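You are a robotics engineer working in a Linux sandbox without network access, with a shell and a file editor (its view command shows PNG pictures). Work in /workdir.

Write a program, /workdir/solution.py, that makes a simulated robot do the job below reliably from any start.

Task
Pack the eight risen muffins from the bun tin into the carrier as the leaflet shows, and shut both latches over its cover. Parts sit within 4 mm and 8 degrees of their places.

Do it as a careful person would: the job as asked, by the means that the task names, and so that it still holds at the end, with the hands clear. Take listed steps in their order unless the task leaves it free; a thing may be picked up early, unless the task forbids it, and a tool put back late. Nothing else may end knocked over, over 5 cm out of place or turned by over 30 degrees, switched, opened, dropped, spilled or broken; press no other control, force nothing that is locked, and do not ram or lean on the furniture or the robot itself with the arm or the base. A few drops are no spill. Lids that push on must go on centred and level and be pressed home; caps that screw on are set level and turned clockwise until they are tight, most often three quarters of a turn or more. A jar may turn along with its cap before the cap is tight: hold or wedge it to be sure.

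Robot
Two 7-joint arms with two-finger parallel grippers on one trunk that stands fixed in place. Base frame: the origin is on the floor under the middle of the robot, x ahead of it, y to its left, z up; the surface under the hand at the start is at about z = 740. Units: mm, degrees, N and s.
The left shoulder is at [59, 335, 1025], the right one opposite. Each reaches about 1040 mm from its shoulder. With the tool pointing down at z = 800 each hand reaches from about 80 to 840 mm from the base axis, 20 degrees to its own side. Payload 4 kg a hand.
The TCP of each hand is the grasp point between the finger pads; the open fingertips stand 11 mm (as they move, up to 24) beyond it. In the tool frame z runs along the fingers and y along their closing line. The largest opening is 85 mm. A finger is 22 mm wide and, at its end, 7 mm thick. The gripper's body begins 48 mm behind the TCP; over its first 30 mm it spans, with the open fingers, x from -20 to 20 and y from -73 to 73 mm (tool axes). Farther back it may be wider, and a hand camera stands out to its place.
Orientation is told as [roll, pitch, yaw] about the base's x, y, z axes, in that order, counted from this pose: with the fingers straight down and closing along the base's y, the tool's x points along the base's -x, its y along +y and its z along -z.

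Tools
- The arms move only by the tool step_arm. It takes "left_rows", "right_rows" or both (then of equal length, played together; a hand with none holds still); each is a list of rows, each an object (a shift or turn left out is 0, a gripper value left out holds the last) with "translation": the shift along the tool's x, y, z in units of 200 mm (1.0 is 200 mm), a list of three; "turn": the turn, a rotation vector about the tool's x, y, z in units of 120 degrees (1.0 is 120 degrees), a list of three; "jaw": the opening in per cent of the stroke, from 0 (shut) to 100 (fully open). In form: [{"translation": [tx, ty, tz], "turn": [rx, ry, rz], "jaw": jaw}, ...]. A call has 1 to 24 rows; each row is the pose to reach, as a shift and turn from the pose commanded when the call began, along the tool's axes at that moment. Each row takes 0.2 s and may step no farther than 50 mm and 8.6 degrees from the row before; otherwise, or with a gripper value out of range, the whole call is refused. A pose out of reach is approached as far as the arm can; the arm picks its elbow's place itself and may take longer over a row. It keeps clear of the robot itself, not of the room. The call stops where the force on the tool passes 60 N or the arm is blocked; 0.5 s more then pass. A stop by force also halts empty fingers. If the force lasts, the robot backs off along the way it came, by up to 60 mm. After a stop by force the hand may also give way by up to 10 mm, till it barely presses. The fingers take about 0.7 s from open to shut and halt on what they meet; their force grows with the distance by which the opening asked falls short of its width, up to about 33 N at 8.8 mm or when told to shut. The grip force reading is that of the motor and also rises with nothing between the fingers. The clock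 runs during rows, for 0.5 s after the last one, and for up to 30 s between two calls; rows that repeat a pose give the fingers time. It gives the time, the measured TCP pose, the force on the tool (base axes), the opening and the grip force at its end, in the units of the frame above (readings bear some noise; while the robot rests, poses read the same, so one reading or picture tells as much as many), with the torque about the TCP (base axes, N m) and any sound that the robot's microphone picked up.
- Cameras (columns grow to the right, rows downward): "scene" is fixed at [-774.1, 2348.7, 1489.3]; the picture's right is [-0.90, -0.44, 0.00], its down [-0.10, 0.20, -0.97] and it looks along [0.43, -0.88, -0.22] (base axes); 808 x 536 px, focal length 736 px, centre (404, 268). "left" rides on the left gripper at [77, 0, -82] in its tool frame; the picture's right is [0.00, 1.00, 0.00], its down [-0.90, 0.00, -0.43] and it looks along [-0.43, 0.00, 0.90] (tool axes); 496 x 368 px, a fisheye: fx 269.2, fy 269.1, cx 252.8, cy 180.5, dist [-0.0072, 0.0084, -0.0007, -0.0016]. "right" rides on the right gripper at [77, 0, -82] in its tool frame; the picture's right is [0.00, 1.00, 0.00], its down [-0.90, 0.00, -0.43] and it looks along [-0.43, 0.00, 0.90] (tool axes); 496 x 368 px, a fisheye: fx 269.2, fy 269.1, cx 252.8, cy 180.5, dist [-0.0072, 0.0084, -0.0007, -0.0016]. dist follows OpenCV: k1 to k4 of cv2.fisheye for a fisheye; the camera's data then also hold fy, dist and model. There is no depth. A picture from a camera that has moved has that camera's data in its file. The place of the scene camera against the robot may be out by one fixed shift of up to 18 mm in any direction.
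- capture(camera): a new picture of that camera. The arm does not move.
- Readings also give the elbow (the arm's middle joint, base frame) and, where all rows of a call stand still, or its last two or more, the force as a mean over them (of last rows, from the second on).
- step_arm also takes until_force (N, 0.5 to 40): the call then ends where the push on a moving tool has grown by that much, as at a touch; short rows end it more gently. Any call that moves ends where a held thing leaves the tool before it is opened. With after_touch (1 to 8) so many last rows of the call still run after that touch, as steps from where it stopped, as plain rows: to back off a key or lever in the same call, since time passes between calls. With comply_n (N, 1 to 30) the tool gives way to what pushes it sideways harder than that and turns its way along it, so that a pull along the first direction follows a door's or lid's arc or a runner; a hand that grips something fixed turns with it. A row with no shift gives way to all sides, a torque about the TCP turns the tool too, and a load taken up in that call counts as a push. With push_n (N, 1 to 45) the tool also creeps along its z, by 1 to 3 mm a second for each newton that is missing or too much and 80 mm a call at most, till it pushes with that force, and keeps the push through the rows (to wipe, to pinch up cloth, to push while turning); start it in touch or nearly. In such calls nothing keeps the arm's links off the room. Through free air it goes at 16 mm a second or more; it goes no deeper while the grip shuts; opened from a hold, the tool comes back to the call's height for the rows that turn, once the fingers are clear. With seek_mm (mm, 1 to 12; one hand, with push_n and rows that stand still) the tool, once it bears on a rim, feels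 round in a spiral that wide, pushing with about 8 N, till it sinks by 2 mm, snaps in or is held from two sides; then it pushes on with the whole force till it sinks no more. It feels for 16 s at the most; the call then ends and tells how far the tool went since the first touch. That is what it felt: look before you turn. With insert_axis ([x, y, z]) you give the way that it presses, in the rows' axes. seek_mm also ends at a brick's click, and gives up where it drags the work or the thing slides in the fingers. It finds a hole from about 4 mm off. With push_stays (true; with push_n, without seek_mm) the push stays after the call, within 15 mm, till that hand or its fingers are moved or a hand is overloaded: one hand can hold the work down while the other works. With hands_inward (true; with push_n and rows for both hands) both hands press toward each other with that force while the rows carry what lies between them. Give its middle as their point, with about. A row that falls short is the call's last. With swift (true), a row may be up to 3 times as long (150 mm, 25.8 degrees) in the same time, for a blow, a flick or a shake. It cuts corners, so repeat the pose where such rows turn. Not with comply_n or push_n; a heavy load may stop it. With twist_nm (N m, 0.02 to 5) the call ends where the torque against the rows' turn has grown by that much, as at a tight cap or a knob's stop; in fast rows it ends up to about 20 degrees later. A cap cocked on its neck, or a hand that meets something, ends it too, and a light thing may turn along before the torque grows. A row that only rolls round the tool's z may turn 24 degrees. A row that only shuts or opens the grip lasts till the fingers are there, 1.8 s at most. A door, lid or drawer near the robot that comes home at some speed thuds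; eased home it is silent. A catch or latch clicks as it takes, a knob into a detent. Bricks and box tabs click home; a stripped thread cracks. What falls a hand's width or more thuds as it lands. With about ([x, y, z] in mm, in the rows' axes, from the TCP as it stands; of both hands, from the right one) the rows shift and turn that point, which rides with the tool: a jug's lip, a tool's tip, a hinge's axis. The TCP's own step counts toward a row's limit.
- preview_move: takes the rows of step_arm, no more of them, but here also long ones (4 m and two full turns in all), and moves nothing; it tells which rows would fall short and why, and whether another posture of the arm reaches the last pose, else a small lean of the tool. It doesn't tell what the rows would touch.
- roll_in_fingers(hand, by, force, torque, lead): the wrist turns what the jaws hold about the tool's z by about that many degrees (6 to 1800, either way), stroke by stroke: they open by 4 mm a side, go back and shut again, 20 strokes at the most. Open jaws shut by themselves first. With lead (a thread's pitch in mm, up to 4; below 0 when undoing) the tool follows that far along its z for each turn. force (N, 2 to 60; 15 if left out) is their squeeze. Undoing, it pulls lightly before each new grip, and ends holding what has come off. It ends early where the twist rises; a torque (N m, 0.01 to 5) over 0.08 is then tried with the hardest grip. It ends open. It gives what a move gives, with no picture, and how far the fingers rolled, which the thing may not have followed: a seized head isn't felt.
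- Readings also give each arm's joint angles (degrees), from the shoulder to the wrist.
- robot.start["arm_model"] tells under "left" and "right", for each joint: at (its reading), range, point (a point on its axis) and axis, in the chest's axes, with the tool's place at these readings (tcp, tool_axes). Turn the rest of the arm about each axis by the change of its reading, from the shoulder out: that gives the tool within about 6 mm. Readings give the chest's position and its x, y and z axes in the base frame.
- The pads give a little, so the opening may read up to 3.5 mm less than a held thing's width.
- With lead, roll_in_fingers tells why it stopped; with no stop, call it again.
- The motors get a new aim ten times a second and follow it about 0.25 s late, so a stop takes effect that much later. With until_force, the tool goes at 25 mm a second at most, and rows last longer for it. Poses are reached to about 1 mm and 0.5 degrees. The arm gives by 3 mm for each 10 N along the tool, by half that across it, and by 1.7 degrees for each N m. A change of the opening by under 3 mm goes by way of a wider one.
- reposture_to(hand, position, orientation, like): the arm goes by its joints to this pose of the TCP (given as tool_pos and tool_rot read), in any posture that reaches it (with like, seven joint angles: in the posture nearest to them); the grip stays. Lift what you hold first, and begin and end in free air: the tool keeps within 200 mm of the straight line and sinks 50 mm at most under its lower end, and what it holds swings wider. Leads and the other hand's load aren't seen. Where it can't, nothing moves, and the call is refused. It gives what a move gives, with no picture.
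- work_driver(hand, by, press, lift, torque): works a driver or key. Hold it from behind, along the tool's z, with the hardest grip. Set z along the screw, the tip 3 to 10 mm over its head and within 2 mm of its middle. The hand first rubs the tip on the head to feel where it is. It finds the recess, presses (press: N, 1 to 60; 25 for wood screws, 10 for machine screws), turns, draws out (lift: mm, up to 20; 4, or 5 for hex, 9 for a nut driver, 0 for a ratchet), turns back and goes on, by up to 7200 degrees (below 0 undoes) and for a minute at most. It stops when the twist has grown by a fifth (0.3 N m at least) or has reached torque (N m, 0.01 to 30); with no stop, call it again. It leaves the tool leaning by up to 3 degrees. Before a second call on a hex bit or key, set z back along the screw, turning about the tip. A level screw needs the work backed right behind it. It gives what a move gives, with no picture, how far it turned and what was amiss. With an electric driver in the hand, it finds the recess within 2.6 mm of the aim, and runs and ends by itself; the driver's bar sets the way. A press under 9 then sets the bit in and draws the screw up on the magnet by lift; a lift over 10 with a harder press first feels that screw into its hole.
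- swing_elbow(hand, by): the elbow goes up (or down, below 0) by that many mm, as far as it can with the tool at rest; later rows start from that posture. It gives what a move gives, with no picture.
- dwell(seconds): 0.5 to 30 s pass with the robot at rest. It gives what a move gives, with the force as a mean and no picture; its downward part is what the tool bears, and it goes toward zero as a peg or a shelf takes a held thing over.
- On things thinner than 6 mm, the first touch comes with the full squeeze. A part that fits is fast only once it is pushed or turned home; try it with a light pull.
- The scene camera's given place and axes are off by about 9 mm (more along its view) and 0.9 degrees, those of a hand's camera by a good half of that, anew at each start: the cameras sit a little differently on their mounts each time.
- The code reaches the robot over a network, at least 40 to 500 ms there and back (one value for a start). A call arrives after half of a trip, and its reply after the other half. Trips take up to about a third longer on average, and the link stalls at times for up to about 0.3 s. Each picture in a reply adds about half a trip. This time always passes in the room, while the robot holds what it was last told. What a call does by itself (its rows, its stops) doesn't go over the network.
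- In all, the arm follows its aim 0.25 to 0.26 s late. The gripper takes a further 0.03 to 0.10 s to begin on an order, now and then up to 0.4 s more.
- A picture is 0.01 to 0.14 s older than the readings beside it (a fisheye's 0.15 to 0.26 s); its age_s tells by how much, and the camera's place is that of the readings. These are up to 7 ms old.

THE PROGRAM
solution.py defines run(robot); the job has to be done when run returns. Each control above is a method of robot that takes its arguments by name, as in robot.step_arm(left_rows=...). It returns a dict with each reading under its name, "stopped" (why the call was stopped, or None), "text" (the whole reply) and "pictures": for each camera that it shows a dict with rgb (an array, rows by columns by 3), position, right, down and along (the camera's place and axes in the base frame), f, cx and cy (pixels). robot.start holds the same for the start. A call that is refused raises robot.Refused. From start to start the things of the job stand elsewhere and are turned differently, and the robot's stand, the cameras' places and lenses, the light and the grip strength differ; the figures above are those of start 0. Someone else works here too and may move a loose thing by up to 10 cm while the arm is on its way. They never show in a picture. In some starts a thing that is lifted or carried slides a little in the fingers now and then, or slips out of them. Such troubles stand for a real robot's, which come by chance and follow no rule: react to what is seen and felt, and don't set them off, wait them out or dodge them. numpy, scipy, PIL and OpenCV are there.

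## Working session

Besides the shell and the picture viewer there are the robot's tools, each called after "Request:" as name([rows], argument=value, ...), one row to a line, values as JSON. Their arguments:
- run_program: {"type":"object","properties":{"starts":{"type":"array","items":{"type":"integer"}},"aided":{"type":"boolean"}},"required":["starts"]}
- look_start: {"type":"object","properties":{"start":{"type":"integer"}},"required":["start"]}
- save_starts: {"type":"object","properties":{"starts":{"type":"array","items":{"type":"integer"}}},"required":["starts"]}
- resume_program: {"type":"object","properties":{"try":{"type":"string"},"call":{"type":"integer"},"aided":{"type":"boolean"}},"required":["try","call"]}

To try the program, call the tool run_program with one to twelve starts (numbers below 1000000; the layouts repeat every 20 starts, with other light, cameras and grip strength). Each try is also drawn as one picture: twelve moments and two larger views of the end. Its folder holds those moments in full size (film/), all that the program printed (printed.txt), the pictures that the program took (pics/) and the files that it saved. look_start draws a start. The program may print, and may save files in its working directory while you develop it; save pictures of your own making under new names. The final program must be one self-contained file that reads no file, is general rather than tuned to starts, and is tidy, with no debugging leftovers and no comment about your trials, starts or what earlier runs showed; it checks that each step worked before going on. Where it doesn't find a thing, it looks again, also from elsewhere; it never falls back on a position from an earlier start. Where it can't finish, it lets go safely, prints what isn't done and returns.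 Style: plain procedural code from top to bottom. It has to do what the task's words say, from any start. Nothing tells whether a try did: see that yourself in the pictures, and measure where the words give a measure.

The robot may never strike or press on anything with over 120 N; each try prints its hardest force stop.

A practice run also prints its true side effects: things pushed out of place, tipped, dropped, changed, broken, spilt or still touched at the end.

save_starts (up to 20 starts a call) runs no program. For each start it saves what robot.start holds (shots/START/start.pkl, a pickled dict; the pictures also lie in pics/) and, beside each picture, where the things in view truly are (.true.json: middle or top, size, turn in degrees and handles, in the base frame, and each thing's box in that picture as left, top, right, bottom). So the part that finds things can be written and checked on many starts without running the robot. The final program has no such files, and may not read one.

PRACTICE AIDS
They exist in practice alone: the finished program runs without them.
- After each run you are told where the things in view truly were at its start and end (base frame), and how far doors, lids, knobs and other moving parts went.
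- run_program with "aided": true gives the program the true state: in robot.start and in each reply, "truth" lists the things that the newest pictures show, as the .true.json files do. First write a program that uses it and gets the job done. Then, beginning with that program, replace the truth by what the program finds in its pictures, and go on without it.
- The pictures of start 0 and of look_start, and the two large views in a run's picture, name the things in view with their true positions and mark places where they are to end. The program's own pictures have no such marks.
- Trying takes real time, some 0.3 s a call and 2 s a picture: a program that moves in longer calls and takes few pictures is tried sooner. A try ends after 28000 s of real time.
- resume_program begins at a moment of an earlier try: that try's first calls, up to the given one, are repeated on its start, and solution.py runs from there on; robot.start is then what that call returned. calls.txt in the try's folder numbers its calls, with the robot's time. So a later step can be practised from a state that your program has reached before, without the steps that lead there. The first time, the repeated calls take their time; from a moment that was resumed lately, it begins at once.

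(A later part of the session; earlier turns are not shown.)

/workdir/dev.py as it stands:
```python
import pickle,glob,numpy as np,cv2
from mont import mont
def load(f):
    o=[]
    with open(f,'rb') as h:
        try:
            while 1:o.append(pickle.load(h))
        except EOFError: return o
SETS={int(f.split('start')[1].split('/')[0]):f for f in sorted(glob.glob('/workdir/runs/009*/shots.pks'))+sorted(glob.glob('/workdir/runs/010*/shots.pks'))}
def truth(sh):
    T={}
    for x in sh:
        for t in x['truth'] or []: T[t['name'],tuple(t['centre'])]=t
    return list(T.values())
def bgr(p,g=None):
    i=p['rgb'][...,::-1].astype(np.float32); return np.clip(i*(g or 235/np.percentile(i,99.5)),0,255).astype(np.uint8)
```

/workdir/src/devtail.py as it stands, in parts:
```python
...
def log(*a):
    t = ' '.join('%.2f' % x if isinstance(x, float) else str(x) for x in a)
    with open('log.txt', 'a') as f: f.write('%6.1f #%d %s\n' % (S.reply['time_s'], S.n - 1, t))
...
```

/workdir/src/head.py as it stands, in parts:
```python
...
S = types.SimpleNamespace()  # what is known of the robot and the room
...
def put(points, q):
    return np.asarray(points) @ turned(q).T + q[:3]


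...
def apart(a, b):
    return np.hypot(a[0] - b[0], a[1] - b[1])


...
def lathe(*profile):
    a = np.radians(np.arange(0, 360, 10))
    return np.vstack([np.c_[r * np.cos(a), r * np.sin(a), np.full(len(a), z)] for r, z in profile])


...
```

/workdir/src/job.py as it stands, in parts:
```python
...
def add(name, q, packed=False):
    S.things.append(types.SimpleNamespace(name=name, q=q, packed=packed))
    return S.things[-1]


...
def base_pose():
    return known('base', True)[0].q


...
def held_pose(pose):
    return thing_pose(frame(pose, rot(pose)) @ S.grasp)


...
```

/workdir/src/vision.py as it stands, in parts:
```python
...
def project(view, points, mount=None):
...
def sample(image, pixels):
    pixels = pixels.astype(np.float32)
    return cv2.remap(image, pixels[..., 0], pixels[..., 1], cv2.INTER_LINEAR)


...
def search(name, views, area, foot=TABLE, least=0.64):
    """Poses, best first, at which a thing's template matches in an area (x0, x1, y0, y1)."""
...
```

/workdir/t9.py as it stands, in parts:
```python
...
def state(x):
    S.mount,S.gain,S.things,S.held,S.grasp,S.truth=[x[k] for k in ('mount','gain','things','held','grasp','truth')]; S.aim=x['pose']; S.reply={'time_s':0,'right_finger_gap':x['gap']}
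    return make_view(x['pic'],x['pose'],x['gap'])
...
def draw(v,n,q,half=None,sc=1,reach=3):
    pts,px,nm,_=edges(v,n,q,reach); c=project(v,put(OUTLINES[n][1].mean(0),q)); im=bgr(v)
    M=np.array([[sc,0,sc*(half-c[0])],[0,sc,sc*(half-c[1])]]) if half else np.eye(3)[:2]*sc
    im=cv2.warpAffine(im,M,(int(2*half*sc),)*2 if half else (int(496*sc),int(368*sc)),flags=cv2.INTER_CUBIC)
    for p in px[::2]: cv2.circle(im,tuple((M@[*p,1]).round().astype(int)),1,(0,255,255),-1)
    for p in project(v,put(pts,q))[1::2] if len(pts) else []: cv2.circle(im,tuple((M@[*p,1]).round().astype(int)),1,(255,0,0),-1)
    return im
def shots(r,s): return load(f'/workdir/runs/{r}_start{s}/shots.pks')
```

Request:
run_program(starts=[2,3,5,9,11,12], aided=true)

```text
start 2: the program ran to its end; ended at 478 s after 288 calls; force stops 0; side effects: none; picture: runs/015_start2/film.png
truly, at the start (base frame, mm): carrier base middle [468.0, -202.0, 751.0], turned -110.0 degrees; flat deck middle [335.0, -457.0, 756.0], turned -93.0 degrees; legged deck middle [525.0, -433.0, 779.0], turned -91.0 degrees; small red muffin middle [347.0, 65.0, 759.0], turned -35.0 degrees; small yellow muffin middle [590.0, 17.0, 756.0], turned -66.0 degrees; small red muffin middle [562.0, 100.0, 756.0], turned -176.0 degrees; small yellow muffin middle [633.0, 213.0, 756.0], turned 50.0 degrees; small green muffin middle [347.0, 138.0, 759.0], turned -7.0 degrees; small pink muffin middle [347.0, -8.0, 759.0], turned 78.0 degrees; small green muffin middle [420.0, -8.0, 759.0], turned 125.0 degrees; small pink muffin middle [445.0, 247.0, 756.0], turned 117.0 degrees; carrier cover middle [433.0, -679.0, 801.0], turned -1.0 degrees; carrier left latch middle [508.0, -94.0, 755.0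], turned to 65.0 degrees (shut 0.0, open 65.0); carrier right latch middle [429.0, -310.0, 755.0], turned to 65.0 degrees (shut 0.0, open 65.0); sunken muffin middle [420.0, 65.0, 755.0], turned 12.0 degrees; bun tin middle [420.0, 65.0, 748.0], turned -90.0 degrees
truly, at the end (base frame, mm): carrier base middle [468.0, -202.0, 751.0], turned -110.0 degrees; flat deck middle [469.0, -201.0, 760.0], turned -20.0 degrees; legged deck middle [469.0, -201.0, 786.0], turned -20.0 degrees; small red muffin middle [445.0, -151.0, 763.0], turned -55.0 degrees; small yellow muffin middle [418.0, -225.0, 763.0], turned -86.0 degrees; small red muffin middle [493.0, -252.0, 763.0], turned -152.0 degrees; small yellow muffin middle [521.0, -178.0, 763.0], turned 34.0 degrees; small green muffin middle [493.0, -253.0, 812.0], turned -56.0 degrees; small pink muffin middle [418.0, -225.0, 812.0], turned 58.0 degrees; small green muffin middle [446.0, -150.0, 812.0], turned 104.0 degrees; small pink muffin middle [521.0, -178.0, 812.0], turned 81.0 degrees; carrier cover middle [469.0, -202.0, 817.0], turned 69.0 degrees; carrier right latch middle [434.0, -295.0, 763.0], turned to 0.1 degrees (shut 0.0, open 65.0); carrier left latch middle [503.0, -109.0, 763.0], turned to 0.0 degrees (shut 0.0, open 65.0); carrier leaflet middle [752.0, -203.0, 873.0], turned -93.0 degrees; sunken muffin middle [420.0, 65.0, 755.0], turned 12.0 degrees
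truly, parts that move: carrier left latch turns from 0 (shut) to 65 (open) degrees: 65 at the start, 0 to 65 on the way, 0 at the end; carrier right latch turns from 0 (shut) to 65 (open) degrees: 65 at the start, 0.1 to 65 on the way, 0.1 at the end
Done: the muffins are packed and both latches are shut.

start 3: the program ran to its end; ended at 544 s after 314 calls; force stops 0; side effects: none; picture: runs/015_start3/film.png
truly, at the start (base frame, mm): carrier base middle [461.0, -198.0, 751.0], turned -94.0 degrees; flat deck middle [298.0, -408.0, 756.0], turned -89.0 degrees; legged deck middle [488.0, -405.0, 779.0], turned -91.0 degrees; small red muffin middle [281.0, -125.0, 756.0], turned 15.0 degrees; small yellow muffin middle [370.0, 188.0, 759.0], turned 40.0 degrees; small red muffin middle [537.0, -17.0, 756.0], turned -114.0 degrees; small yellow muffin middle [565.0, 201.0, 756.0], turned -86.0 degrees; small green muffin middle [498.0, 293.0, 756.0], turned 155.0 degrees; small pink muffin middle [297.0, 42.0, 759.0], turned 78.0 degrees; small green muffin middle [388.0, -35.0, 756.0], turned -98.0 degrees; small pink muffin middle [325.0, 306.0, 756.0], turned -111.0 degrees; carrier cover middle [447.0, -621.0, 801.0], turned -162.0 degrees; carrier right latch middle [452.0, -312.0, 755.0], turned to 65.0 degrees (shut 0.0, open 65.0); carrier leaflet middle [703.0, -122.0, 873.0], turned -93.0 degrees; sunken muffin middle [370.0, 115.0, 755.0], turned 12.0 degrees; bun tin middle [370.0, 115.0, 748.0], turned -90.0 degrees
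truly, at the end (base frame, mm): carrier base middle [461.0, -195.0, 751.0], turned -94.0 degrees; flat deck middle [461.0, -196.0, 760.0], turned -4.0 degrees; legged deck middle [461.0, -195.0, 786.0], turned -94.0 degrees; small red muffin middle [423.0, -154.0, 763.0], turned -4.0 degrees; small yellow muffin middle [419.0, -231.0, 763.0], turned -9.0 degrees; small red muffin middle [498.0, -239.0, 763.0], turned -133.0 degrees; small yellow muffin middle [503.0, -158.0, 763.0], turned -105.0 degrees; small green muffin middle [498.0, -238.0, 812.0], turned 137.0 degrees; small pink muffin middle [418.0, -232.0, 812.0], turned 29.0 degrees; small green muffin middle [424.0, -153.0, 812.0], turned -132.0 degrees; small pink muffin middle [504.0, -159.0, 812.0], turned -159.0 degrees; carrier cover middle [461.0, -196.0, 817.0], turned -94.0 degrees; carrier right latch middle [454.0, -294.0, 763.0], turned to -0.0 degrees (shut 0.0, open 65.0); carrier left latch middle [469.0, -96.0, 763.0], turned to 0.0 degrees (shut 0.0, open 65.0); carrier leaflet middle [703.0, -122.0, 873.0], turned -93.0 degrees; folded blue t-shirt middle [542.0, 521.0, 771.0], turned -89.0 degrees
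truly, parts that move: carrier right latch turns from 0 (shut) to 65 (open) degrees: 65 at the start, -0 to 65 on the way, -0 at the end; carrier left latch turns from 0 (shut) to 65 (open) degrees: 65 at the start, 0 to 65 on the way, 0 at the end
Done: the muffins are packed and both latches are shut.

start 5: the program ran to its end; ended at 661 s after 356 calls; force stops 0; side effects: none; picture: runs/015_start5/film.png
truly, at the start (base frame, mm): carrier base middle [507.0, -204.0, 751.0], turned -59.0 degrees; flat deck middle [389.0, -518.0, 756.0], turned -102.0 degrees; legged deck middle [600.0, -525.0, 779.0], turned -99.0 degrees; small red muffin middle [443.0, 233.0, 756.0], turned -156.0 degrees; small yellow muffin middle [331.0, 251.0, 756.0], turned -123.0 degrees; small red muffin middle [493.0, -8.0, 759.0], turned 31.0 degrees; small yellow muffin middle [493.0, 65.0, 759.0], turned 106.0 degrees; small green muffin middle [347.0, 138.0, 759.0], turned -7.0 degrees; small pink muffin middle [347.0, -8.0, 759.0], turned 78.0 degrees; small green muffin middle [581.0, 74.0, 756.0], turned 49.0 degrees; small pink muffin middle [671.0, 201.0, 756.0], turned -77.0 degrees; carrier cover middle [383.0, -743.0, 801.0], turned 88.0 degrees; carrier left latch middle [449.0, -105.0, 755.0], turned to 65.0 degrees (shut 0.0, open 65.0); carrier right latch middle [566.0, -302.0, 755.0], turned to 65.0 degrees (shut 0.0, open 65.0); carrier leaflet middle [769.0, -172.0, 873.0], turned -89.0 degrees; sunken muffin middle [420.0, 65.0, 755.0], turned 12.0 degrees
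truly, at the end (base frame, mm): carrier base middle [505.0, -202.0, 751.0], turned -60.0 degrees; flat deck middle [504.0, -203.0, 760.0], turned -60.0 degrees; legged deck middle [504.0, -203.0, 786.0], turned -60.0 degrees; small red muffin middle [558.0, -219.0, 763.0], turned 157.0 degrees; small yellow muffin middle [518.0, -148.0, 763.0], turned -168.0 degrees; small red muffin middle [450.0, -188.0, 763.0], turned 16.0 degrees; small yellow muffin middle [489.0, -257.0, 763.0], turned 45.0 degrees; small green muffin middle [558.0, -218.0, 812.0], turned -50.0 degrees; small pink muffin middle [489.0, -258.0, 812.0], turned 44.0 degrees; small green muffin middle [450.0, -189.0, 812.0], turned 19.0 degrees; small pink muffin middle [517.0, -149.0, 812.0], turned -62.0 degrees; carrier cover middle [504.0, -202.0, 817.0], turned 120.0 degrees; carrier right latch middle [555.0, -288.0, 763.0], turned to -0.0 degrees (shut 0.0, open 65.0); carrier left latch middle [454.0, -117.0, 763.0], turned to 0.0 degrees (shut 0.0, open 65.0); carrier leaflet middle [769.0, -172.0, 873.0], turned -89.0 degrees
truly, parts that move: carrier left latch turns from 0 (shut) to 65 (open) degrees: 65 at the start, 0 to 65 on the way, 0 at the end; carrier right latch turns from 0 (shut) to 65 (open) degrees: 65 at the start, -0 to 65 on the way, -0 at the end
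Stopped (a latch does not shut). Not done: latches.

start 9: the program ran to its end; ended at 793 s after 407 calls; force stops 0; side effects: none; picture: runs/015_start9/film.png
truly, at the start (base frame, mm): carrier base middle [462.0, -164.0, 751.0], turned -98.0 degrees; flat deck middle [290.0, -394.0, 756.0], turned -87.0 degrees; legged deck middle [503.0, -384.0, 779.0], turned -93.0 degrees; small red muffin middle [297.0, 115.0, 759.0], turned -35.0 degrees; small yellow muffin middle [354.0, 314.0, 756.0], turned -89.0 degrees; small red muffin middle [297.0, -83.0, 756.0], turned 73.0 degrees; small yellow muffin middle [530.0, 67.0, 756.0], turned 86.0 degrees; small green muffin middle [297.0, 188.0, 759.0], turned -7.0 degrees; small pink muffin middle [249.0, 283.0, 756.0], turned -23.0 degrees; small green muffin middle [370.0, 42.0, 759.0], turned 125.0 degrees; small pink muffin middle [543.0, 167.0, 756.0], turned -160.0 degrees; carrier cover middle [415.0, -593.0, 801.0], turned -177.0 degrees; carrier right latch middle [447.0, -278.0, 755.0], turned to 65.0 degrees (shut 0.0, open 65.0); sunken muffin middle [370.0, 115.0, 755.0], turned 12.0 degrees; bun tin middle [370.0, 115.0, 748.0], turned -90.0 degrees; carrier left latch middle [477.0, -51.0, 755.0], turned to 65.0 degrees (shut 0.0, open 65.0)
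truly, at the end (base frame, mm): carrier base middle [463.0, -160.0, 751.0], turned -98.0 degrees; flat deck middle [462.0, -160.0, 760.0], turned -7.0 degrees; legged deck middle [462.0, -160.0, 786.0], turned -7.0 degrees; small red muffin middle [496.0, -205.0, 763.0], turned -42.0 degrees; small yellow muffin middle [507.0, -125.0, 763.0], turned -127.0 degrees; small red muffin middle [427.0, -115.0, 763.0], turned 50.0 degrees; small yellow muffin middle [418.0, -195.0, 763.0], turned 94.0 degrees; small green muffin middle [497.0, -204.0, 812.0], turned -59.0 degrees; small pink muffin middle [506.0, -125.0, 812.0], turned -76.0 degrees; small green muffin middle [427.0, -115.0, 812.0], turned 102.0 degrees; small pink muffin middle [418.0, -193.0, 812.0], turned 162.0 degrees; carrier cover middle [464.0, -160.0, 817.0], turned -98.0 degrees; carrier right latch middle [450.0, -259.0, 763.0], turned to -0.0 degrees (shut 0.0, open 65.0); carrier left latch middle [476.0, -62.0, 763.0], turned to -0.0 degrees (shut 0.0, open 65.0); carrier leaflet middle [695.0, -63.0, 873.0], turned -89.0 degrees; folded blue t-shirt middle [542.0, 521.0, 771.0], turned -89.0 degrees
truly, parts that move: carrier right latch turns from 0 (shut) to 65 (open) degrees: 65 at the start, -0 to 65 on the way, -0 at the end; carrier left latch turns from 0 (shut) to 65 (open) degrees: 65 at the start, 0 to 65 on the way, -0 at the end
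Stopped (a latch does not shut). Not done: latches.

start 11: the program ran to its end; ended at 595 s after 326 calls; force stops 0; side effects: none; picture: runs/015_start11/film.png
truly, at the start (base frame, mm): carrier base middle [432.0, -122.0, 751.0], turned 84.0 degrees; flat deck middle [335.0, -353.0, 756.0], turned -88.0 degrees; legged deck middle [536.0, -345.0, 779.0], turned -89.0 degrees; small red muffin middle [347.0, 165.0, 759.0], turned -35.0 degrees; small yellow muffin middle [464.0, 350.0, 756.0], turned 40.0 degrees; small red muffin middle [614.0, 141.0, 756.0], turned -11.0 degrees; small yellow muffin middle [493.0, 165.0, 759.0], turned 106.0 degrees; small green muffin middle [285.0, 346.0, 756.0], turned 153.0 degrees; small pink muffin middle [347.0, 92.0, 759.0], turned 78.0 degrees; small green muffin middle [575.0, 44.0, 756.0], turned 71.0 degrees; small pink muffin middle [591.0, 241.0, 756.0], turned 158.0 degrees; carrier cover middle [514.0, -593.0, 801.0], turned 123.0 degrees; carrier right latch middle [444.0, -8.0, 755.0], turned to 65.0 degrees (shut 0.0, open 65.0); sunken muffin middle [420.0, 165.0, 755.0], turned 12.0 degrees; carrier left latch middle [420.0, -236.0, 755.0], turned to 65.0 degrees (shut 0.0, open 65.0); bun tin middle [420.0, 165.0, 748.0], turned -90.0 degrees
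truly, at the end (base frame, mm): carrier base middle [432.0, -124.0, 751.0], turned 84.0 degrees; flat deck middle [432.0, -125.0, 760.0], turned -6.0 degrees; legged deck middle [432.0, -126.0, 786.0], turned -6.0 degrees; small red muffin middle [397.0, -82.0, 763.0], turned -40.0 degrees; small yellow muffin middle [475.0, -90.0, 763.0], turned 20.0 degrees; small red muffin middle [467.0, -169.0, 763.0], turned -32.0 degrees; small yellow muffin middle [388.0, -161.0, 763.0], turned 100.0 degrees; small green muffin middle [467.0, -170.0, 812.0], turned 102.0 degrees; small pink muffin middle [388.0, -162.0, 812.0], turned 43.0 degrees; small green muffin middle [396.0, -82.0, 812.0], turned 96.0 degrees; small pink muffin middle [475.0, -91.0, 812.0], turned 139.0 degrees; carrier cover middle [431.0, -125.0, 817.0], turned -96.0 degrees; carrier left latch middle [421.0, -223.0, 763.0], turned to 0.1 degrees (shut 0.0, open 65.0); carrier right latch middle [442.0, -25.0, 763.0], turned to 0.0 degrees (shut 0.0, open 65.0); carrier leaflet middle [770.0, -137.0, 873.0], turned -97.0 degrees
truly, parts that move: carrier right latch turns from 0 (shut) to 65 (open) degrees: 65 at the start, 0 to 65 on the way, 0 at the end; carrier left latch turns from 0 (shut) to 65 (open) degrees: 65 at the start, 0.1 to 65 on the way, 0.1 at the end
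Done: the muffins are packed and both latches are shut.

start 12: the program ran to its end; ended at 719 s after 361 calls; force stops 0; side effects: none; picture: runs/015_start12/film.png
truly, at the start (base frame, mm): carrier base middle [471.0, -267.0, 751.0], turned 28.0 degrees; flat deck middle [411.0, -506.0, 756.0], turned -93.0 degrees; legged deck middle [592.0, -503.0, 779.0], turned -90.0 degrees; small red muffin middle [448.0, 188.0, 756.0], turned -66.0 degrees; small yellow muffin middle [340.0, 211.0, 756.0], turned -125.0 degrees; small red muffin middle [682.0, 77.0, 756.0], turned 61.0 degrees; small yellow muffin middle [630.0, -36.0, 756.0], turned 20.0 degrees; small green muffin middle [397.0, 88.0, 759.0], turned -7.0 degrees; small pink muffin middle [397.0, -58.0, 759.0], turned 78.0 degrees; small green muffin middle [470.0, -58.0, 759.0], turned 125.0 degrees; small pink muffin middle [665.0, 169.0, 756.0], turned -53.0 degrees; carrier cover middle [458.0, -733.0, 801.0], turned 28.0 degrees; sunken muffin middle [470.0, 15.0, 755.0], turned 12.0 degrees; bun tin middle [470.0, 15.0, 748.0], turned -90.0 degrees; carrier left latch middle [370.0, -322.0, 755.0], turned to 65.0 degrees (shut 0.0, open 65.0); carrier right latch middle [572.0, -213.0, 755.0], turned to 65.0 degrees (shut 0.0, open 65.0)
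truly, at the end (base frame, mm): carrier base middle [476.0, -265.0, 751.0], turned 28.0 degrees; flat deck middle [476.0, -265.0, 760.0], turned -62.0 degrees; legged deck middle [476.0, -265.0, 786.0], turned -62.0 degrees; small red muffin middle [459.0, -319.0, 763.0], turned -116.0 degrees; small yellow muffin middle [530.0, -281.0, 763.0], turned -171.0 degrees; small red muffin middle [492.0, -211.0, 763.0], turned 60.0 degrees; small yellow muffin middle [421.0, -249.0, 763.0], turned 4.0 degrees; small green muffin middle [460.0, -319.0, 812.0], turned -52.0 degrees; small pink muffin middle [422.0, -249.0, 812.0], turned 45.0 degrees; small green muffin middle [492.0, -211.0, 812.0], turned 107.0 degrees; small pink muffin middle [530.0, -281.0, 812.0], turned -99.0 degrees; carrier cover middle [477.0, -265.0, 817.0], turned 28.0 degrees; carrier left latch middle [388.0, -312.0, 763.0], turned to -0.0 degrees (shut 0.0, open 65.0); carrier right latch middle [563.0, -218.0, 763.0], turned to -0.0 degrees (shut 0.0, open 65.0); carrier leaflet middle [805.0, -212.0, 873.0], turned -94.0 degrees
truly, parts that move: carrier left latch turns from 0 (shut) to 65 (open) degrees: 65 at the start, -0 to 65 on the way, -0 at the end; carrier right latch turns from 0 (shut) to 65 (open) degrees: 65 at the start, 0 to 65 on the way, -0 at the end
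Stopped (a latch does not shut). Not done: latches.
```

```bash
cd /workdir; for s in 2 3 5 9 11 12; do echo "== $s"; grep -a -E 'latch|stop|straighten|not there|refind|rejects|error' runs/015_start$s/log.txt | sed 's/np.float64//g' | cut -c1-150 | head -16; done
```

```text
== 2
 426.1 #63 latch 1 (0, 0, (-110.72002714648914), 11)
 437.1 #64 latch start [-0.2 -1.1 -0.6  0.3  0.   0.2] [0.1, 0.0, -0.1]
 441.4 #64 latch end 14 True [0.4, -0.1, -0.6]
 443.8 #64 latch -1 (0, 0, (-290.7810182220584), 11)
 457.8 #65 latch start [ 0.6 -0.4  0.2 -0.1 -0.3 -0. ] [0.2, -0.9, -0.1]
 463.0 #65 latch end 10 True [0.7, -0.5, 0.8]
 476.6 #67 latch white 1 0.19842714
 476.6 #67 latch white -1 0.35827267
== 3
 450.1 #63 latch 1 (0, 0, (-94.22487290817298), 11)
 462.1 #64 latch start [-0.1  0.4 -1.2 -0.4  0.  -0.1] [0.3, 0.3, -0.2]
 467.4 #64 latch end 10 True [-0.6, 0.1, 0.1]
 469.9 #64 latch -1 (0, 0, (-274.22566422643956), 11)
 484.9 #65 latch start [ 0.4  1.4 -0.2 -0.   0.   0. ] [0.3, -2.2, 1.5]
 490.1 #65 latch end 10 True [-0.1, 0.2, -0.5]
 504.3 #67 latch white 1 0.3162139
 504.3 #67 latch white -1 0.40859523
 504.3 #67 latch -1 (0, 0, (-274.2956957503008), 11)
 518.0 #68 latch start [ 0.2 -0.3  0.3  0.1  0.1  0.1] [-0.2, 0.7, 0.3]
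 528.3 #68 latch end -2 False [-1.4, -2.7, -0.5]
 542.4 #70 latch white 1 0.30768377
 542.4 #70 latch white -1 0.35404828
== 5
 256.2 #31 straighten [ 44.  21.  26. 113. -14.  36.   5. 252.] [-11.  28. -48. 112.  37.  43. -42. 256.]
 488.2 #63 latch 1 (0, 0, (-59.846293100820276), 11)
 502.5 #64 latch start [ 1.3  0.3 -0.   0.  -0.4 -0.1] [-0.3, 0.4, 0.1]
 508.1 #64 latch end 10 True [-0.2, -0.2, 0.6]
 510.8 #64 latch -1 (0, 0, (-239.95289912405337), 11)
 526.7 #65 latch start [ 0.7 -0.2 -0.3 -0.  -0.1  0.4] [0.3, -0.3, -0.3]
 532.3 #65 latch end 10 True [-0.8, 0.7, -0.2]
 545.3 #67 latch white 1 0.32418916
 545.3 #67 latch white -1 0.49782494
 545.3 #67 latch -1 (0, 0, (-239.8724147627184), 11)
 558.2 #68 latch start [ 0.2 -2.1 -1.9 -0.1 -0.1  0.1] [-0.2, -0.4, 1.0]
 569.6 #68 latch end -2 False [1.0, -1.1, 0.1]
 583.0 #70 latch white 1 0.3350645
 583.0 #70 latch white -1 0.49961528
 583.0 #70 latch -1 (0, 0, (-239.82279196545022), 11)
 596.1 #71 latch start [-0.   0.1  0.1  0.3  0.  -0.4] [0.2, -0.3, -0.3]
== 9
 507.9 #63 latch 1 (0, 0, (-97.52290006536816), 11)
 521.5 #64 latch start [ 0.5 -1.  -0.7 -0.1 -0.1 -0.1] [1.1, 0.2, 0.1]
 527.3 #64 latch end 10 True [0.3, 0.2, -0.7]
 530.5 #64 latch -1 (0, 0, (-277.3208556228237), 11)
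 547.0 #65 latch start [ 1.1 -1.2  0.2  0.  -0.1  0.1] [-0.5, 0.4, -0.3]
 553.9 #65 latch end 8 True [0.2, 0.1, 0.7]
 569.5 #67 latch white 1 0.41372958
 569.5 #67 latch white -1 0.40278023
 569.5 #67 latch 1 (0, 0, (-97.4755573425441), 11)
 582.7 #68 latch start [ 0.7 -1.7 -1.3  0.3  0.  -0.1] [0.0, -0.1, 0.1]
 595.0 #68 latch end -2 False [1.5, 1.2, -0.7]
 598.0 #68 latch -1 (0, 0, (-277.2950661082773), 11)
 614.5 #69 latch start [ 0.2 -0.4 -1.   0.1  0.   0.1] [-0.7, -0.5, 1.0]
 626.7 #69 latch end -2 False [-0.8, -0.4, 1.2]
 642.9 #71 latch white 1 0.41924125
 642.9 #71 latch white -1 0.4054362
== 11
 441.0 #59 stop stopped in row 7 (right hand): the held thing left the tool; the commanded pose is now the measured one [ 514.5 -591.2  980.8   -0.2  
 456.8 #61 inspect rejects cover [399.7 -38.3 750.4  -5.9   0.    0. ] 0.20
 537.0 #73 latch 1 (0, 0, (-95.70622137148462), 11)
 548.8 #74 latch start [ 0.5 -1.6  0.6  0.  -0.1  0. ] [-0.5, -0.3, 0.7]
 554.2 #74 latch end 10 True [-0.9, -0.8, -0.1]
 557.1 #74 latch -1 (0, 0, (-275.5752892774492), 11)
 572.3 #75 latch start [ 0.1 -1.8 -1.6  0.   0.  -0. ] [-0.5, 1.1, 1.0]
 577.8 #75 latch end 10 True [0.6, -0.5, 0.0]
 592.8 #77 latch white 1 0.35330108
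 592.8 #77 latch white -1 0.38099995
== 12
 503.7 #63 latch 1 (0, 0, (-151.64968957168543), 11)
 516.1 #64 latch start [ 0.1 -0.8 -0.1  0.1  0.   0. ] [-0.4, -0.2, 0.0]
 521.8 #64 latch end 10 True [-0.4, -0.4, -0.4]
 524.9 #64 latch -1 (20, 5, (-331.63420684474477), 11)
 542.4 #65 latch start [-0.1  0.6  1.6  0.   0.1  0. ] [0.2, 0.3, -0.2]
 548.1 #65 latch end 10 True [0.1, 0.6, -0.1]
 567.2 #67 latch white 1 0.0
 567.2 #67 latch white -1 0.5760059
 567.2 #67 latch -1 (20, 5, (-331.62789404167063), 11)
 585.5 #68 latch start [-0.5 -0.1  1.1  0.1 -0.3 -0.4] [0.1, 0.1, 0.0]
 597.8 #68 latch end -2 False [-2.4, -0.9, 0.7]
 616.9 #70 latch white 1 0.0
 616.9 #70 latch white -1 0.583816
 616.9 #70 latch -1 (20, 5, (-331.589903604199), 11)
 635.1 #71 latch start [-0.9  0.9 -1.1 -0.1 -0.1 -0.1] [0.3, 0.2, -0.7]
 647.4 #71 latch end -2 False [-2.2, -1.0, 0.4]
```

```bash
cd /workdir && for s in 2 3 5 9 11 12; do echo "== $s"; grep -a -E 'touch' runs/015_start$s/log.txt | sed -E 's/ +/ /g; s/\[ /[/' | awk '{n=NF; printf "%s %s|", $2, substr($0, index($0,"touch")+6, 26)}'; echo; grep -a 'inspect' runs/015_start$s/log.txt | grep -a False; done
```

```text
== 2
#13 flat deck [0.7 0.4 0.7 -0.|#19 yellow [-0.1 -0.1 0.4 -0.2|#23 yellow [-0.1 -0.1 0.2 0.3 |#27 red [0.2 -0.1 0.1 0.2 0. 0|#31 red [0.2 0.2 0.5 0. 0.2 -0|#37 legged deck [0. 0.4 -0.4 0|#43 pink [0.3 0.2 -0.7 -0.1 0.|#47 pink [0.1 -0. 1.4 -0.1 -0.|#51 green [0.7 0.2 -0.7 0.1 -0|#55 green [0.1 0.1 1.2 -0.1 0.|#61 cover [-0.1 -0.2 0.6 -0.3 |
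== 3
#13 flat deck [1.2 -0.5 1. 0.2|#19 yellow [0.5 1. 0.4 0.3 -0.|#23 yellow [1. -0.4 0.6 0. -0.|#27 red [-0.2 -1.1 0.4 -0.1 0.|#31 red [-0.3 -0. 0.1 0. 0. 0.|#37 legged deck [-0.7 0.7 -0.1|#43 pink [-0.3 0.3 -0.6 0. 0. |#47 pink [-0.3 -0.4 -0.4 -0.1 |#51 green [0.4 -0.3 -0.6 -0. 0|#55 green [0.1 0.8 -0.3 0. 0.1|#61 cover [-1.3 0.1 0.6 0.2 0.|
== 5
#13 flat deck [-1. 0.7 0.5 -0.|#19 yellow [-0.7 -0.5 0.4 -0.3|#23 yellow [-0.9 0.1 0.3 0. -0|#27 red [0.1 0.6 0.1 0.1 -0.1 |#31 red [0.4 0.1 0.2 0.1 0.1 -|#37 legged deck [0.6 -0.3 -0.1|#43 pink [-0.4 0.7 -0.5 0.2 -0|#47 pink [-1. -0.3 -0.7 0.3 0.|#51 green [-0.5 -0.2 -0.4 0.4 |#55 green [-0.1 0.2 -0. 0. 0. |#61 cover [0.8 0.1 0.7 0.2 0.1|
== 9
#13 flat deck [-0.5 0. 0.5 0.1|#19 yellow [1.2 -1.1 0.2 -0.3 |#23 yellow [1.4 -0.4 0.6 -0.4 |#27 red [-0. 0.3 0.1 0.4 -0.1 |#31 red [0.1 0.2 0.3 0. 0. -0.|#37 legged deck [0.6 -0.3 -0.2|#43 pink [1. 0.4 -0.6 0. 0.1 -|#47 pink [0.5 -0.3 -0.5 0. 0. |#51 green [0.2 0. -0.4 0. 0.1 |#55 green [0.7 0.5 -0.4 -0. -0|#61 cover [1. 0. 0.9 0.1 0.3 0|
== 11
#13 flat deck [0.1 -0.2 0.3 0.|#19 yellow [0.7 0.5 0.4 0. 0.1|#23 yellow [0.1 0.1 0.3 0. 0.1|#27 red [0.3 0. 0.4 -0.3 0.2 0|#31 red [0.4 -0.6 0.5 0.4 -0. |#37 legged deck [1.7 -0.5 0.2 |#43 pink [-0.2 -0.3 -0.5 0.4 0|#47 pink [-0.7 -0.2 0.9 0. -0.|#51 green [0.2 0.2 -0.2 -0.3 -|#55 green [0.1 -0.3 -0.5 0.1 -|#71 cover [-0. -0. 2.3 0.1 0.4|
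== 12
#13 flat deck [0.6 0.6 1. -0. |#19 yellow [-0.1 0. 0.3 -0.2 0|#23 yellow [-0. 0.5 0.3 -0.1 -|#27 red [0.5 -0.2 0.3 -0. -0.1|#31 red [0.9 0.1 0.2 -0. 0.1 0|#37 legged deck [0.1 -0.8 -0.2|#43 pink [-0.1 -0.7 -0.4 0. 0.|#47 pink [0.7 -0.1 -0.3 -0.1 0|#51 green [-0.3 0.1 -0.5 0. 0.|#55 green [0.7 -0.1 0.1 0.1 0.|#61 cover [0.2 -0.5 0.3 -0.1 -|
```

```bash
cd /workdir && awk '$1>425 && $1<540' runs/015_start11/log.txt | cut -c1-220; cat > t11.py <<'E'
exec(open('t9.py').read())
import re
ims=[]
def crop(v,side,half=45,sc=3):
    b=base_pose(); c=project(v,put([side*112,0,20],b)); M=np.array([[sc,0,sc*(half-c[0])],[0,sc,sc*(half-c[1])]])
    im=cv2.warpAffine(bgr(v),M,(2*half*sc,)*2,flags=cv2.INTER_CUBIC)
    points = np.array([(side * u, w, 7 + (u - 100) * 0.47) for u in (116,126) for w in (-15,15)])
    for p in project(v,put(points,b)): cv2.circle(im,tuple((M@[*p,1]).round().astype(int)),2,(0,0,255),-1)
    return im
rows=[]
for st in (5,9,12):
  X=shots('015',st); r=[]
  for k in (62,66,67):
    v=state(X[k]); r+=[crop(v,1,40,3),crop(v,-1,40,3)]
  rows.append(np.hstack(r))
cv2.imwrite('v/a.png',np.vstack(rows))
E
python t11.py
```

```text
 433.3 #59 pick cover (0, -237) [-0.5 -2.   0.   0.5  0.   0. ] 0.81
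 433.3 #59    truth cover [-0.2  0.4  0. ] 0.55 tilt 0 0.00
 441.0 #59 stop stopped in row 7 (right hand): the held thing left the tool; the commanded pose is now the measured one [ 514.5 -591.2  980.8   -0.2    0.1 -236.9] [-50.8, 37.3, -38.3, 73.9, 22.6, 76.2, -43.9]
 456.8 #61 track legged deck [-0.   0.1 -0.2] 0.99
 456.8 #61 inspect rejects cover [399.7 -38.3 750.4  -5.9   0.    0. ] 0.20
 492.2 #67 things base(432,-123) flat(431,-123) yell(476,-90) yell(388,-160) red(467,-168) red(397,-81) legg(432,-124) pink(475,-90) pink(388,-161) gree(467,-169) gree(396,-80) leaf(675,-125) tin(420,165) cove(517,-591) 
 501.0 #69 pick cover (0, -234) [ 0.6 -3.   0.   0.   0.   0. ] 0.81
 501.0 #69    truth cover [-0.2  0.3  0. ] 0.04 tilt 0 0.00
 513.3 #70 grasp [ 3.2  0.7 -1.6] [-0.   1.3 -0.2] 0.90
 513.3 #70    truth cover [ 1.3  0.9 -1.3] 0.74 tilt 0 1.34
 513.3 #70 track legged deck [-0.3  0.2  0.2] 0.72
 513.3 #70   muffins show [np.float32(0.9166667), np.float32(1.0), np.float32(0.84026694), np.float32(1.0)]
 519.9 #71 grasp [0.1 0.2 0.2] [-0. -0.  0.] 0.83
 519.9 #71    truth cover [ 1.4  0.1 -1.7] 0.34 tilt 1 0.26
 519.9 #71 track legged deck [ 0.4 -0.3 -0.1] 0.89
 519.9 #71   muffins show [np.float32(0.6923557), np.float32(0.85711116), np.float32(0.8662534), np.float32(1.0)]
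 523.4 #71 touch cover [-0.  -0.   2.3  0.1  0.4  0.1] [-0.3, -0.2, -1.6]
 537.0 #73 track legged deck [-0.3 -0.5  0.1] 0.82
 537.0 #73 inspect cover [-0.8 -1.5  1.7  0.4  0.   0. ] 0.77 True
 537.0 #73 latch 1 (0, 0, np.float64(-95.70622137148462), 11)
```

View /workdir/v/a.png

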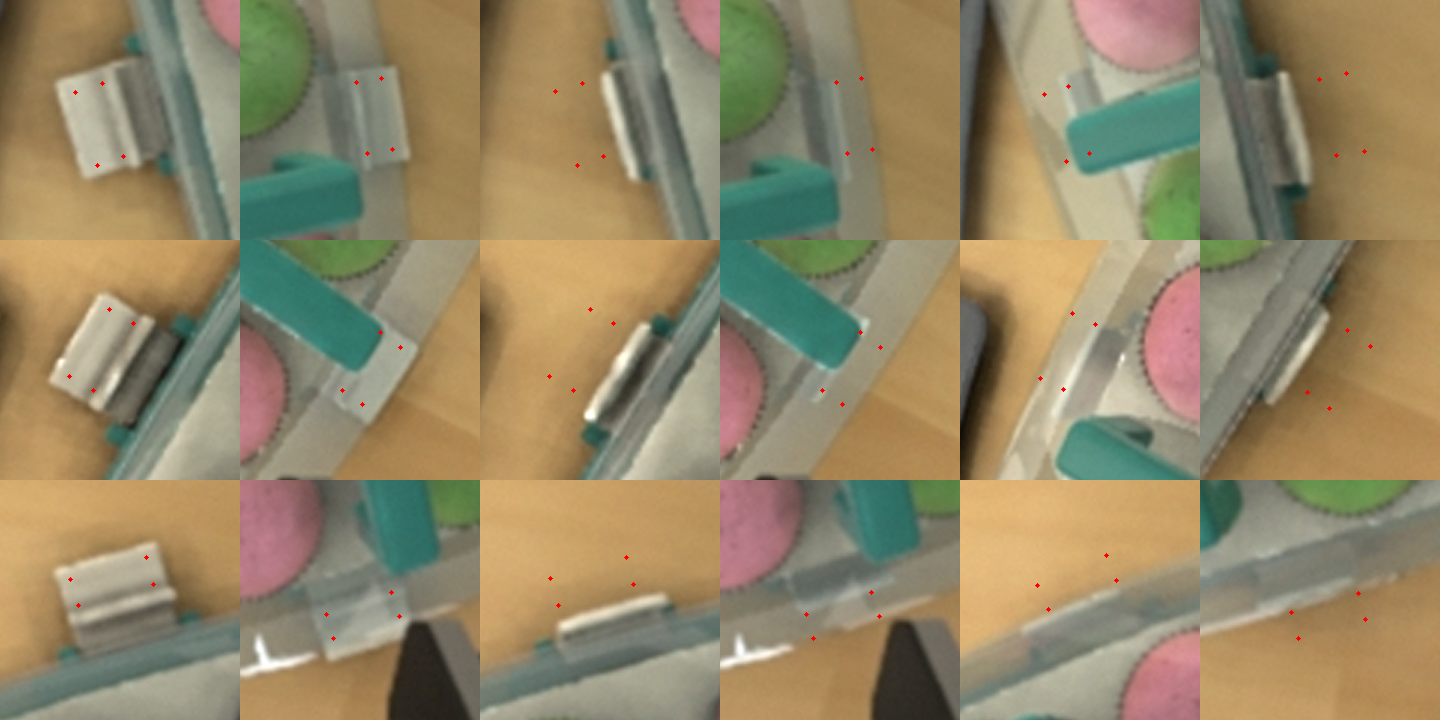

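```bash
cd /workdir && python - <<'E'
import re,glob
for f in sorted(glob.glob('runs/01[45]_start*/log.txt')):
    for l in open(f):
        m=re.search(r'pick .*\[(.*)\] (\S+)$',l)
        if m and '015' in f:
            d=[float(x) for x in m[1].split()]
            if max(abs(d[0]),abs(d[1]))>6 or float(m[2])<0.7: print(f,l.strip())
        m=re.search(r'grasp \[(.*?)\] \[(.*)\] (\S+)$',l)
        if m and '015' in f:
            d=[float(x) for x in m[1].split()]
            if max(map(abs,d))>2.4 or float(m[3])<0.55: print(f,l.strip())
        m=re.search(r'track .*\[(.*?)\] (\S+)$',l)
        if m and '015' in f:
            d=[float(x) for x in m[1].split()]
            if max(map(abs,d))>2 or float(m[2])<0.55: print(f,l.strip())
        m=re.search(r'truth .*?\[(.*?)\]',l)
        if m and '015' in f:
            d=[float(x) for x in m[1].split()]
            if max(map(abs,d))>1.8: print(f,l.strip())
E
```

```text
runs/015_start11/log.txt 308.4 #42 grasp [-0.   0.2 -1. ] [0. 0. 0.] 0.37
runs/015_start11/log.txt 313.2 #43 grasp [-0.   0.1 -1. ] [0. 0. 0.] 0.34
runs/015_start11/log.txt 340.8 #46 grasp [ 0.5  0.3 -1.9] [0. 0. 0.] 0.51
runs/015_start11/log.txt 513.3 #70 grasp [ 3.2  0.7 -1.6] [-0.   1.3 -0.2] 0.90
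runs/015_start11/log.txt 566.5 #75 track legged deck [-2.5 -2.  -0.1] 0.68
runs/015_start12/log.txt 332.1 #42 grasp [-0.   0.3  0.2] [0. 0. 0.] 0.51
runs/015_start12/log.txt 337.3 #43 grasp [-0.   0.2 -0.8] [0. 0. 0.] 0.52
runs/015_start12/log.txt 368.3 #46 grasp [-0.4 -0.1  1.4] [0. 0. 0.] 0.52
runs/015_start12/log.txt 535.9 #65 track legged deck [-2.  -1.3 -0.3] 0.43
runs/015_start12/log.txt 567.2 #67 track legged deck [2.9 1.2 0.3] 0.89
runs/015_start12/log.txt 579.1 #68 track legged deck [-0.7 -0.7 -0.2] 0.46
runs/015_start12/log.txt 616.9 #70 track legged deck [2.1 1.3 0.2] 0.88
runs/015_start12/log.txt 666.6 #73 track legged deck [2.7 1.5 0.2] 0.89
runs/015_start12/log.txt 678.5 #74 track legged deck [-0.6 -0.  -0.2] 0.51
runs/015_start2/log.txt 452.6 #65 track legged deck [ 1.8 -2.5  0.1] 0.76
runs/015_start2/log.txt 476.6 #67 track legged deck [-0.4  2.4 -0.4] 0.80
runs/015_start3/log.txt 293.3 #42 grasp [-0.1 -0.1 -1.5] [0. 0. 0.] 0.24
runs/015_start3/log.txt 297.6 #43 grasp [-0.  -0.1 -1.3] [0. 0. 0.] 0.23
runs/015_start3/log.txt 504.3 #67 track legged deck [ 1.   4.  -0.4] 0.85
runs/015_start5/log.txt 321.2 #42 grasp [-0.1 -0.1 -1.6] [0. 0. 0.] 0.39
runs/015_start5/log.txt 326.1 #43 grasp [-0.1 -0.2 -1.5] [0. 0. 0.] 0.48
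runs/015_start5/log.txt 520.8 #65 track legged deck [ 3.4 -1.6 -0. ] 0.59
runs/015_start5/log.txt 620.7 #73 track legged deck [-2.5  1.  -0.3] 0.76
runs/015_start9/log.txt 371.2 #46 grasp [ 0.  -0.1 -0.1] [0. 0. 0.] 0.47
runs/015_start9/log.txt 790.2 #79 track legged deck [-0.7  2.3  0. ] 0.77
```

```bash
cd /workdir && cat > t12.py <<'E'
exec(open('t9.py').read())
import json,glob,re
for f in sorted(glob.glob('runs/01[0345]_start*/shots.pks')):
    st=int(re.search(r'start(\d+)',f)[1]); X=load(f)
    T=[]
    for c in ['scene','left','right']: T+=json.load(open(f'shots/{st}/pics/000_{c}.true.json'))['things']
    out=set()
    for i,x in enumerate(X[:10]):
        for t in (x.get('truth') or []):
            same=[u for u in T if u['name']==t['name']]
            if same and min(apart(u['centre'],t['centre']) for u in same)>3 and not any(o[0]==t['name'] for o in out): out.add((t['name'],i,round(x.get('time',0)),tuple(np.round(t['centre'][:2]).tolist()),tuple(tuple(np.round(u['centre'][:2]).tolist()) for u in same[:3])))
    print(f,out)
E
python t12.py 2>&1 | tail -20; cat > t11.py <<'E'
exec(open('t9.py').read())
ims=[]
for st,k in ((3,42),(11,43),(5,42),(12,42),(9,46),(11,46)):
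    x=shots('015',st)[k]; v=state(x); q=held_pose(v['pose']); im=draw(v,'pink',q,90,2.4,5); ims.append(im)
    c=project(v,put(lathe((10,31),(20,28),(25,24)),q)[None]); rgb=sample(v['rgb'],c)[0]*S.gain+2
    print(np.percentile(np.log(rgb[:,0]/rgb[:,1]),[5,50,95]).round(2).tolist(),np.percentile(np.log(rgb[:,2]/rgb[:,1]),[5,50,95]).round(2).tolist(),np.percentile(rgb[:,0],[5,50,95]))
cv2.imwrite('v/a.png',np.vstack([np.hstack(ims[:3]),np.hstack(ims[3:])]))
E
python t11.py
```

```text
runs/010_start18/shots.pks set()
runs/010_start19/shots.pks set()
runs/010_start3/shots.pks set()
runs/010_start5/shots.pks set()
runs/010_start6/shots.pks set()
runs/010_start7/shots.pks set()
runs/013_start0/shots.pks set()
runs/013_start1/shots.pks set()
runs/013_start7/shots.pks set()
runs/013_start8/shots.pks set()
runs/014_start0/shots.pks set()
runs/014_start1/shots.pks set()
runs/014_start7/shots.pks set()
runs/014_start8/shots.pks set()
runs/015_start11/shots.pks set()
runs/015_start12/shots.pks set()
runs/015_start2/shots.pks set()
runs/015_start3/shots.pks set()
runs/015_start5/shots.pks set()
runs/015_start9/shots.pks set()
[0.5, 0.58, 0.73] [-0.13, 0.04, 0.11] [ 54.3 167.5 231.4]
[0.48, 0.53, 0.64] [-0.12, 0.04, 0.1] [ 61.  166.2 238. ]
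[0.48, 0.53, 0.6] [-0.14, 0.05, 0.11] [ 53.1 142.9 196.9]
[0.44, 0.55, 0.63] [-0.13, 0.03, 0.11] [ 51.2 154.2 190.5]
[0.47, 0.55, 0.63] [-0.11, 0.08, 0.14] [ 47.1 158.8 204.1]
[0.45, 0.53, 0.61] [-0.12, 0.03, 0.1] [ 65.8 171.  270.5]
```

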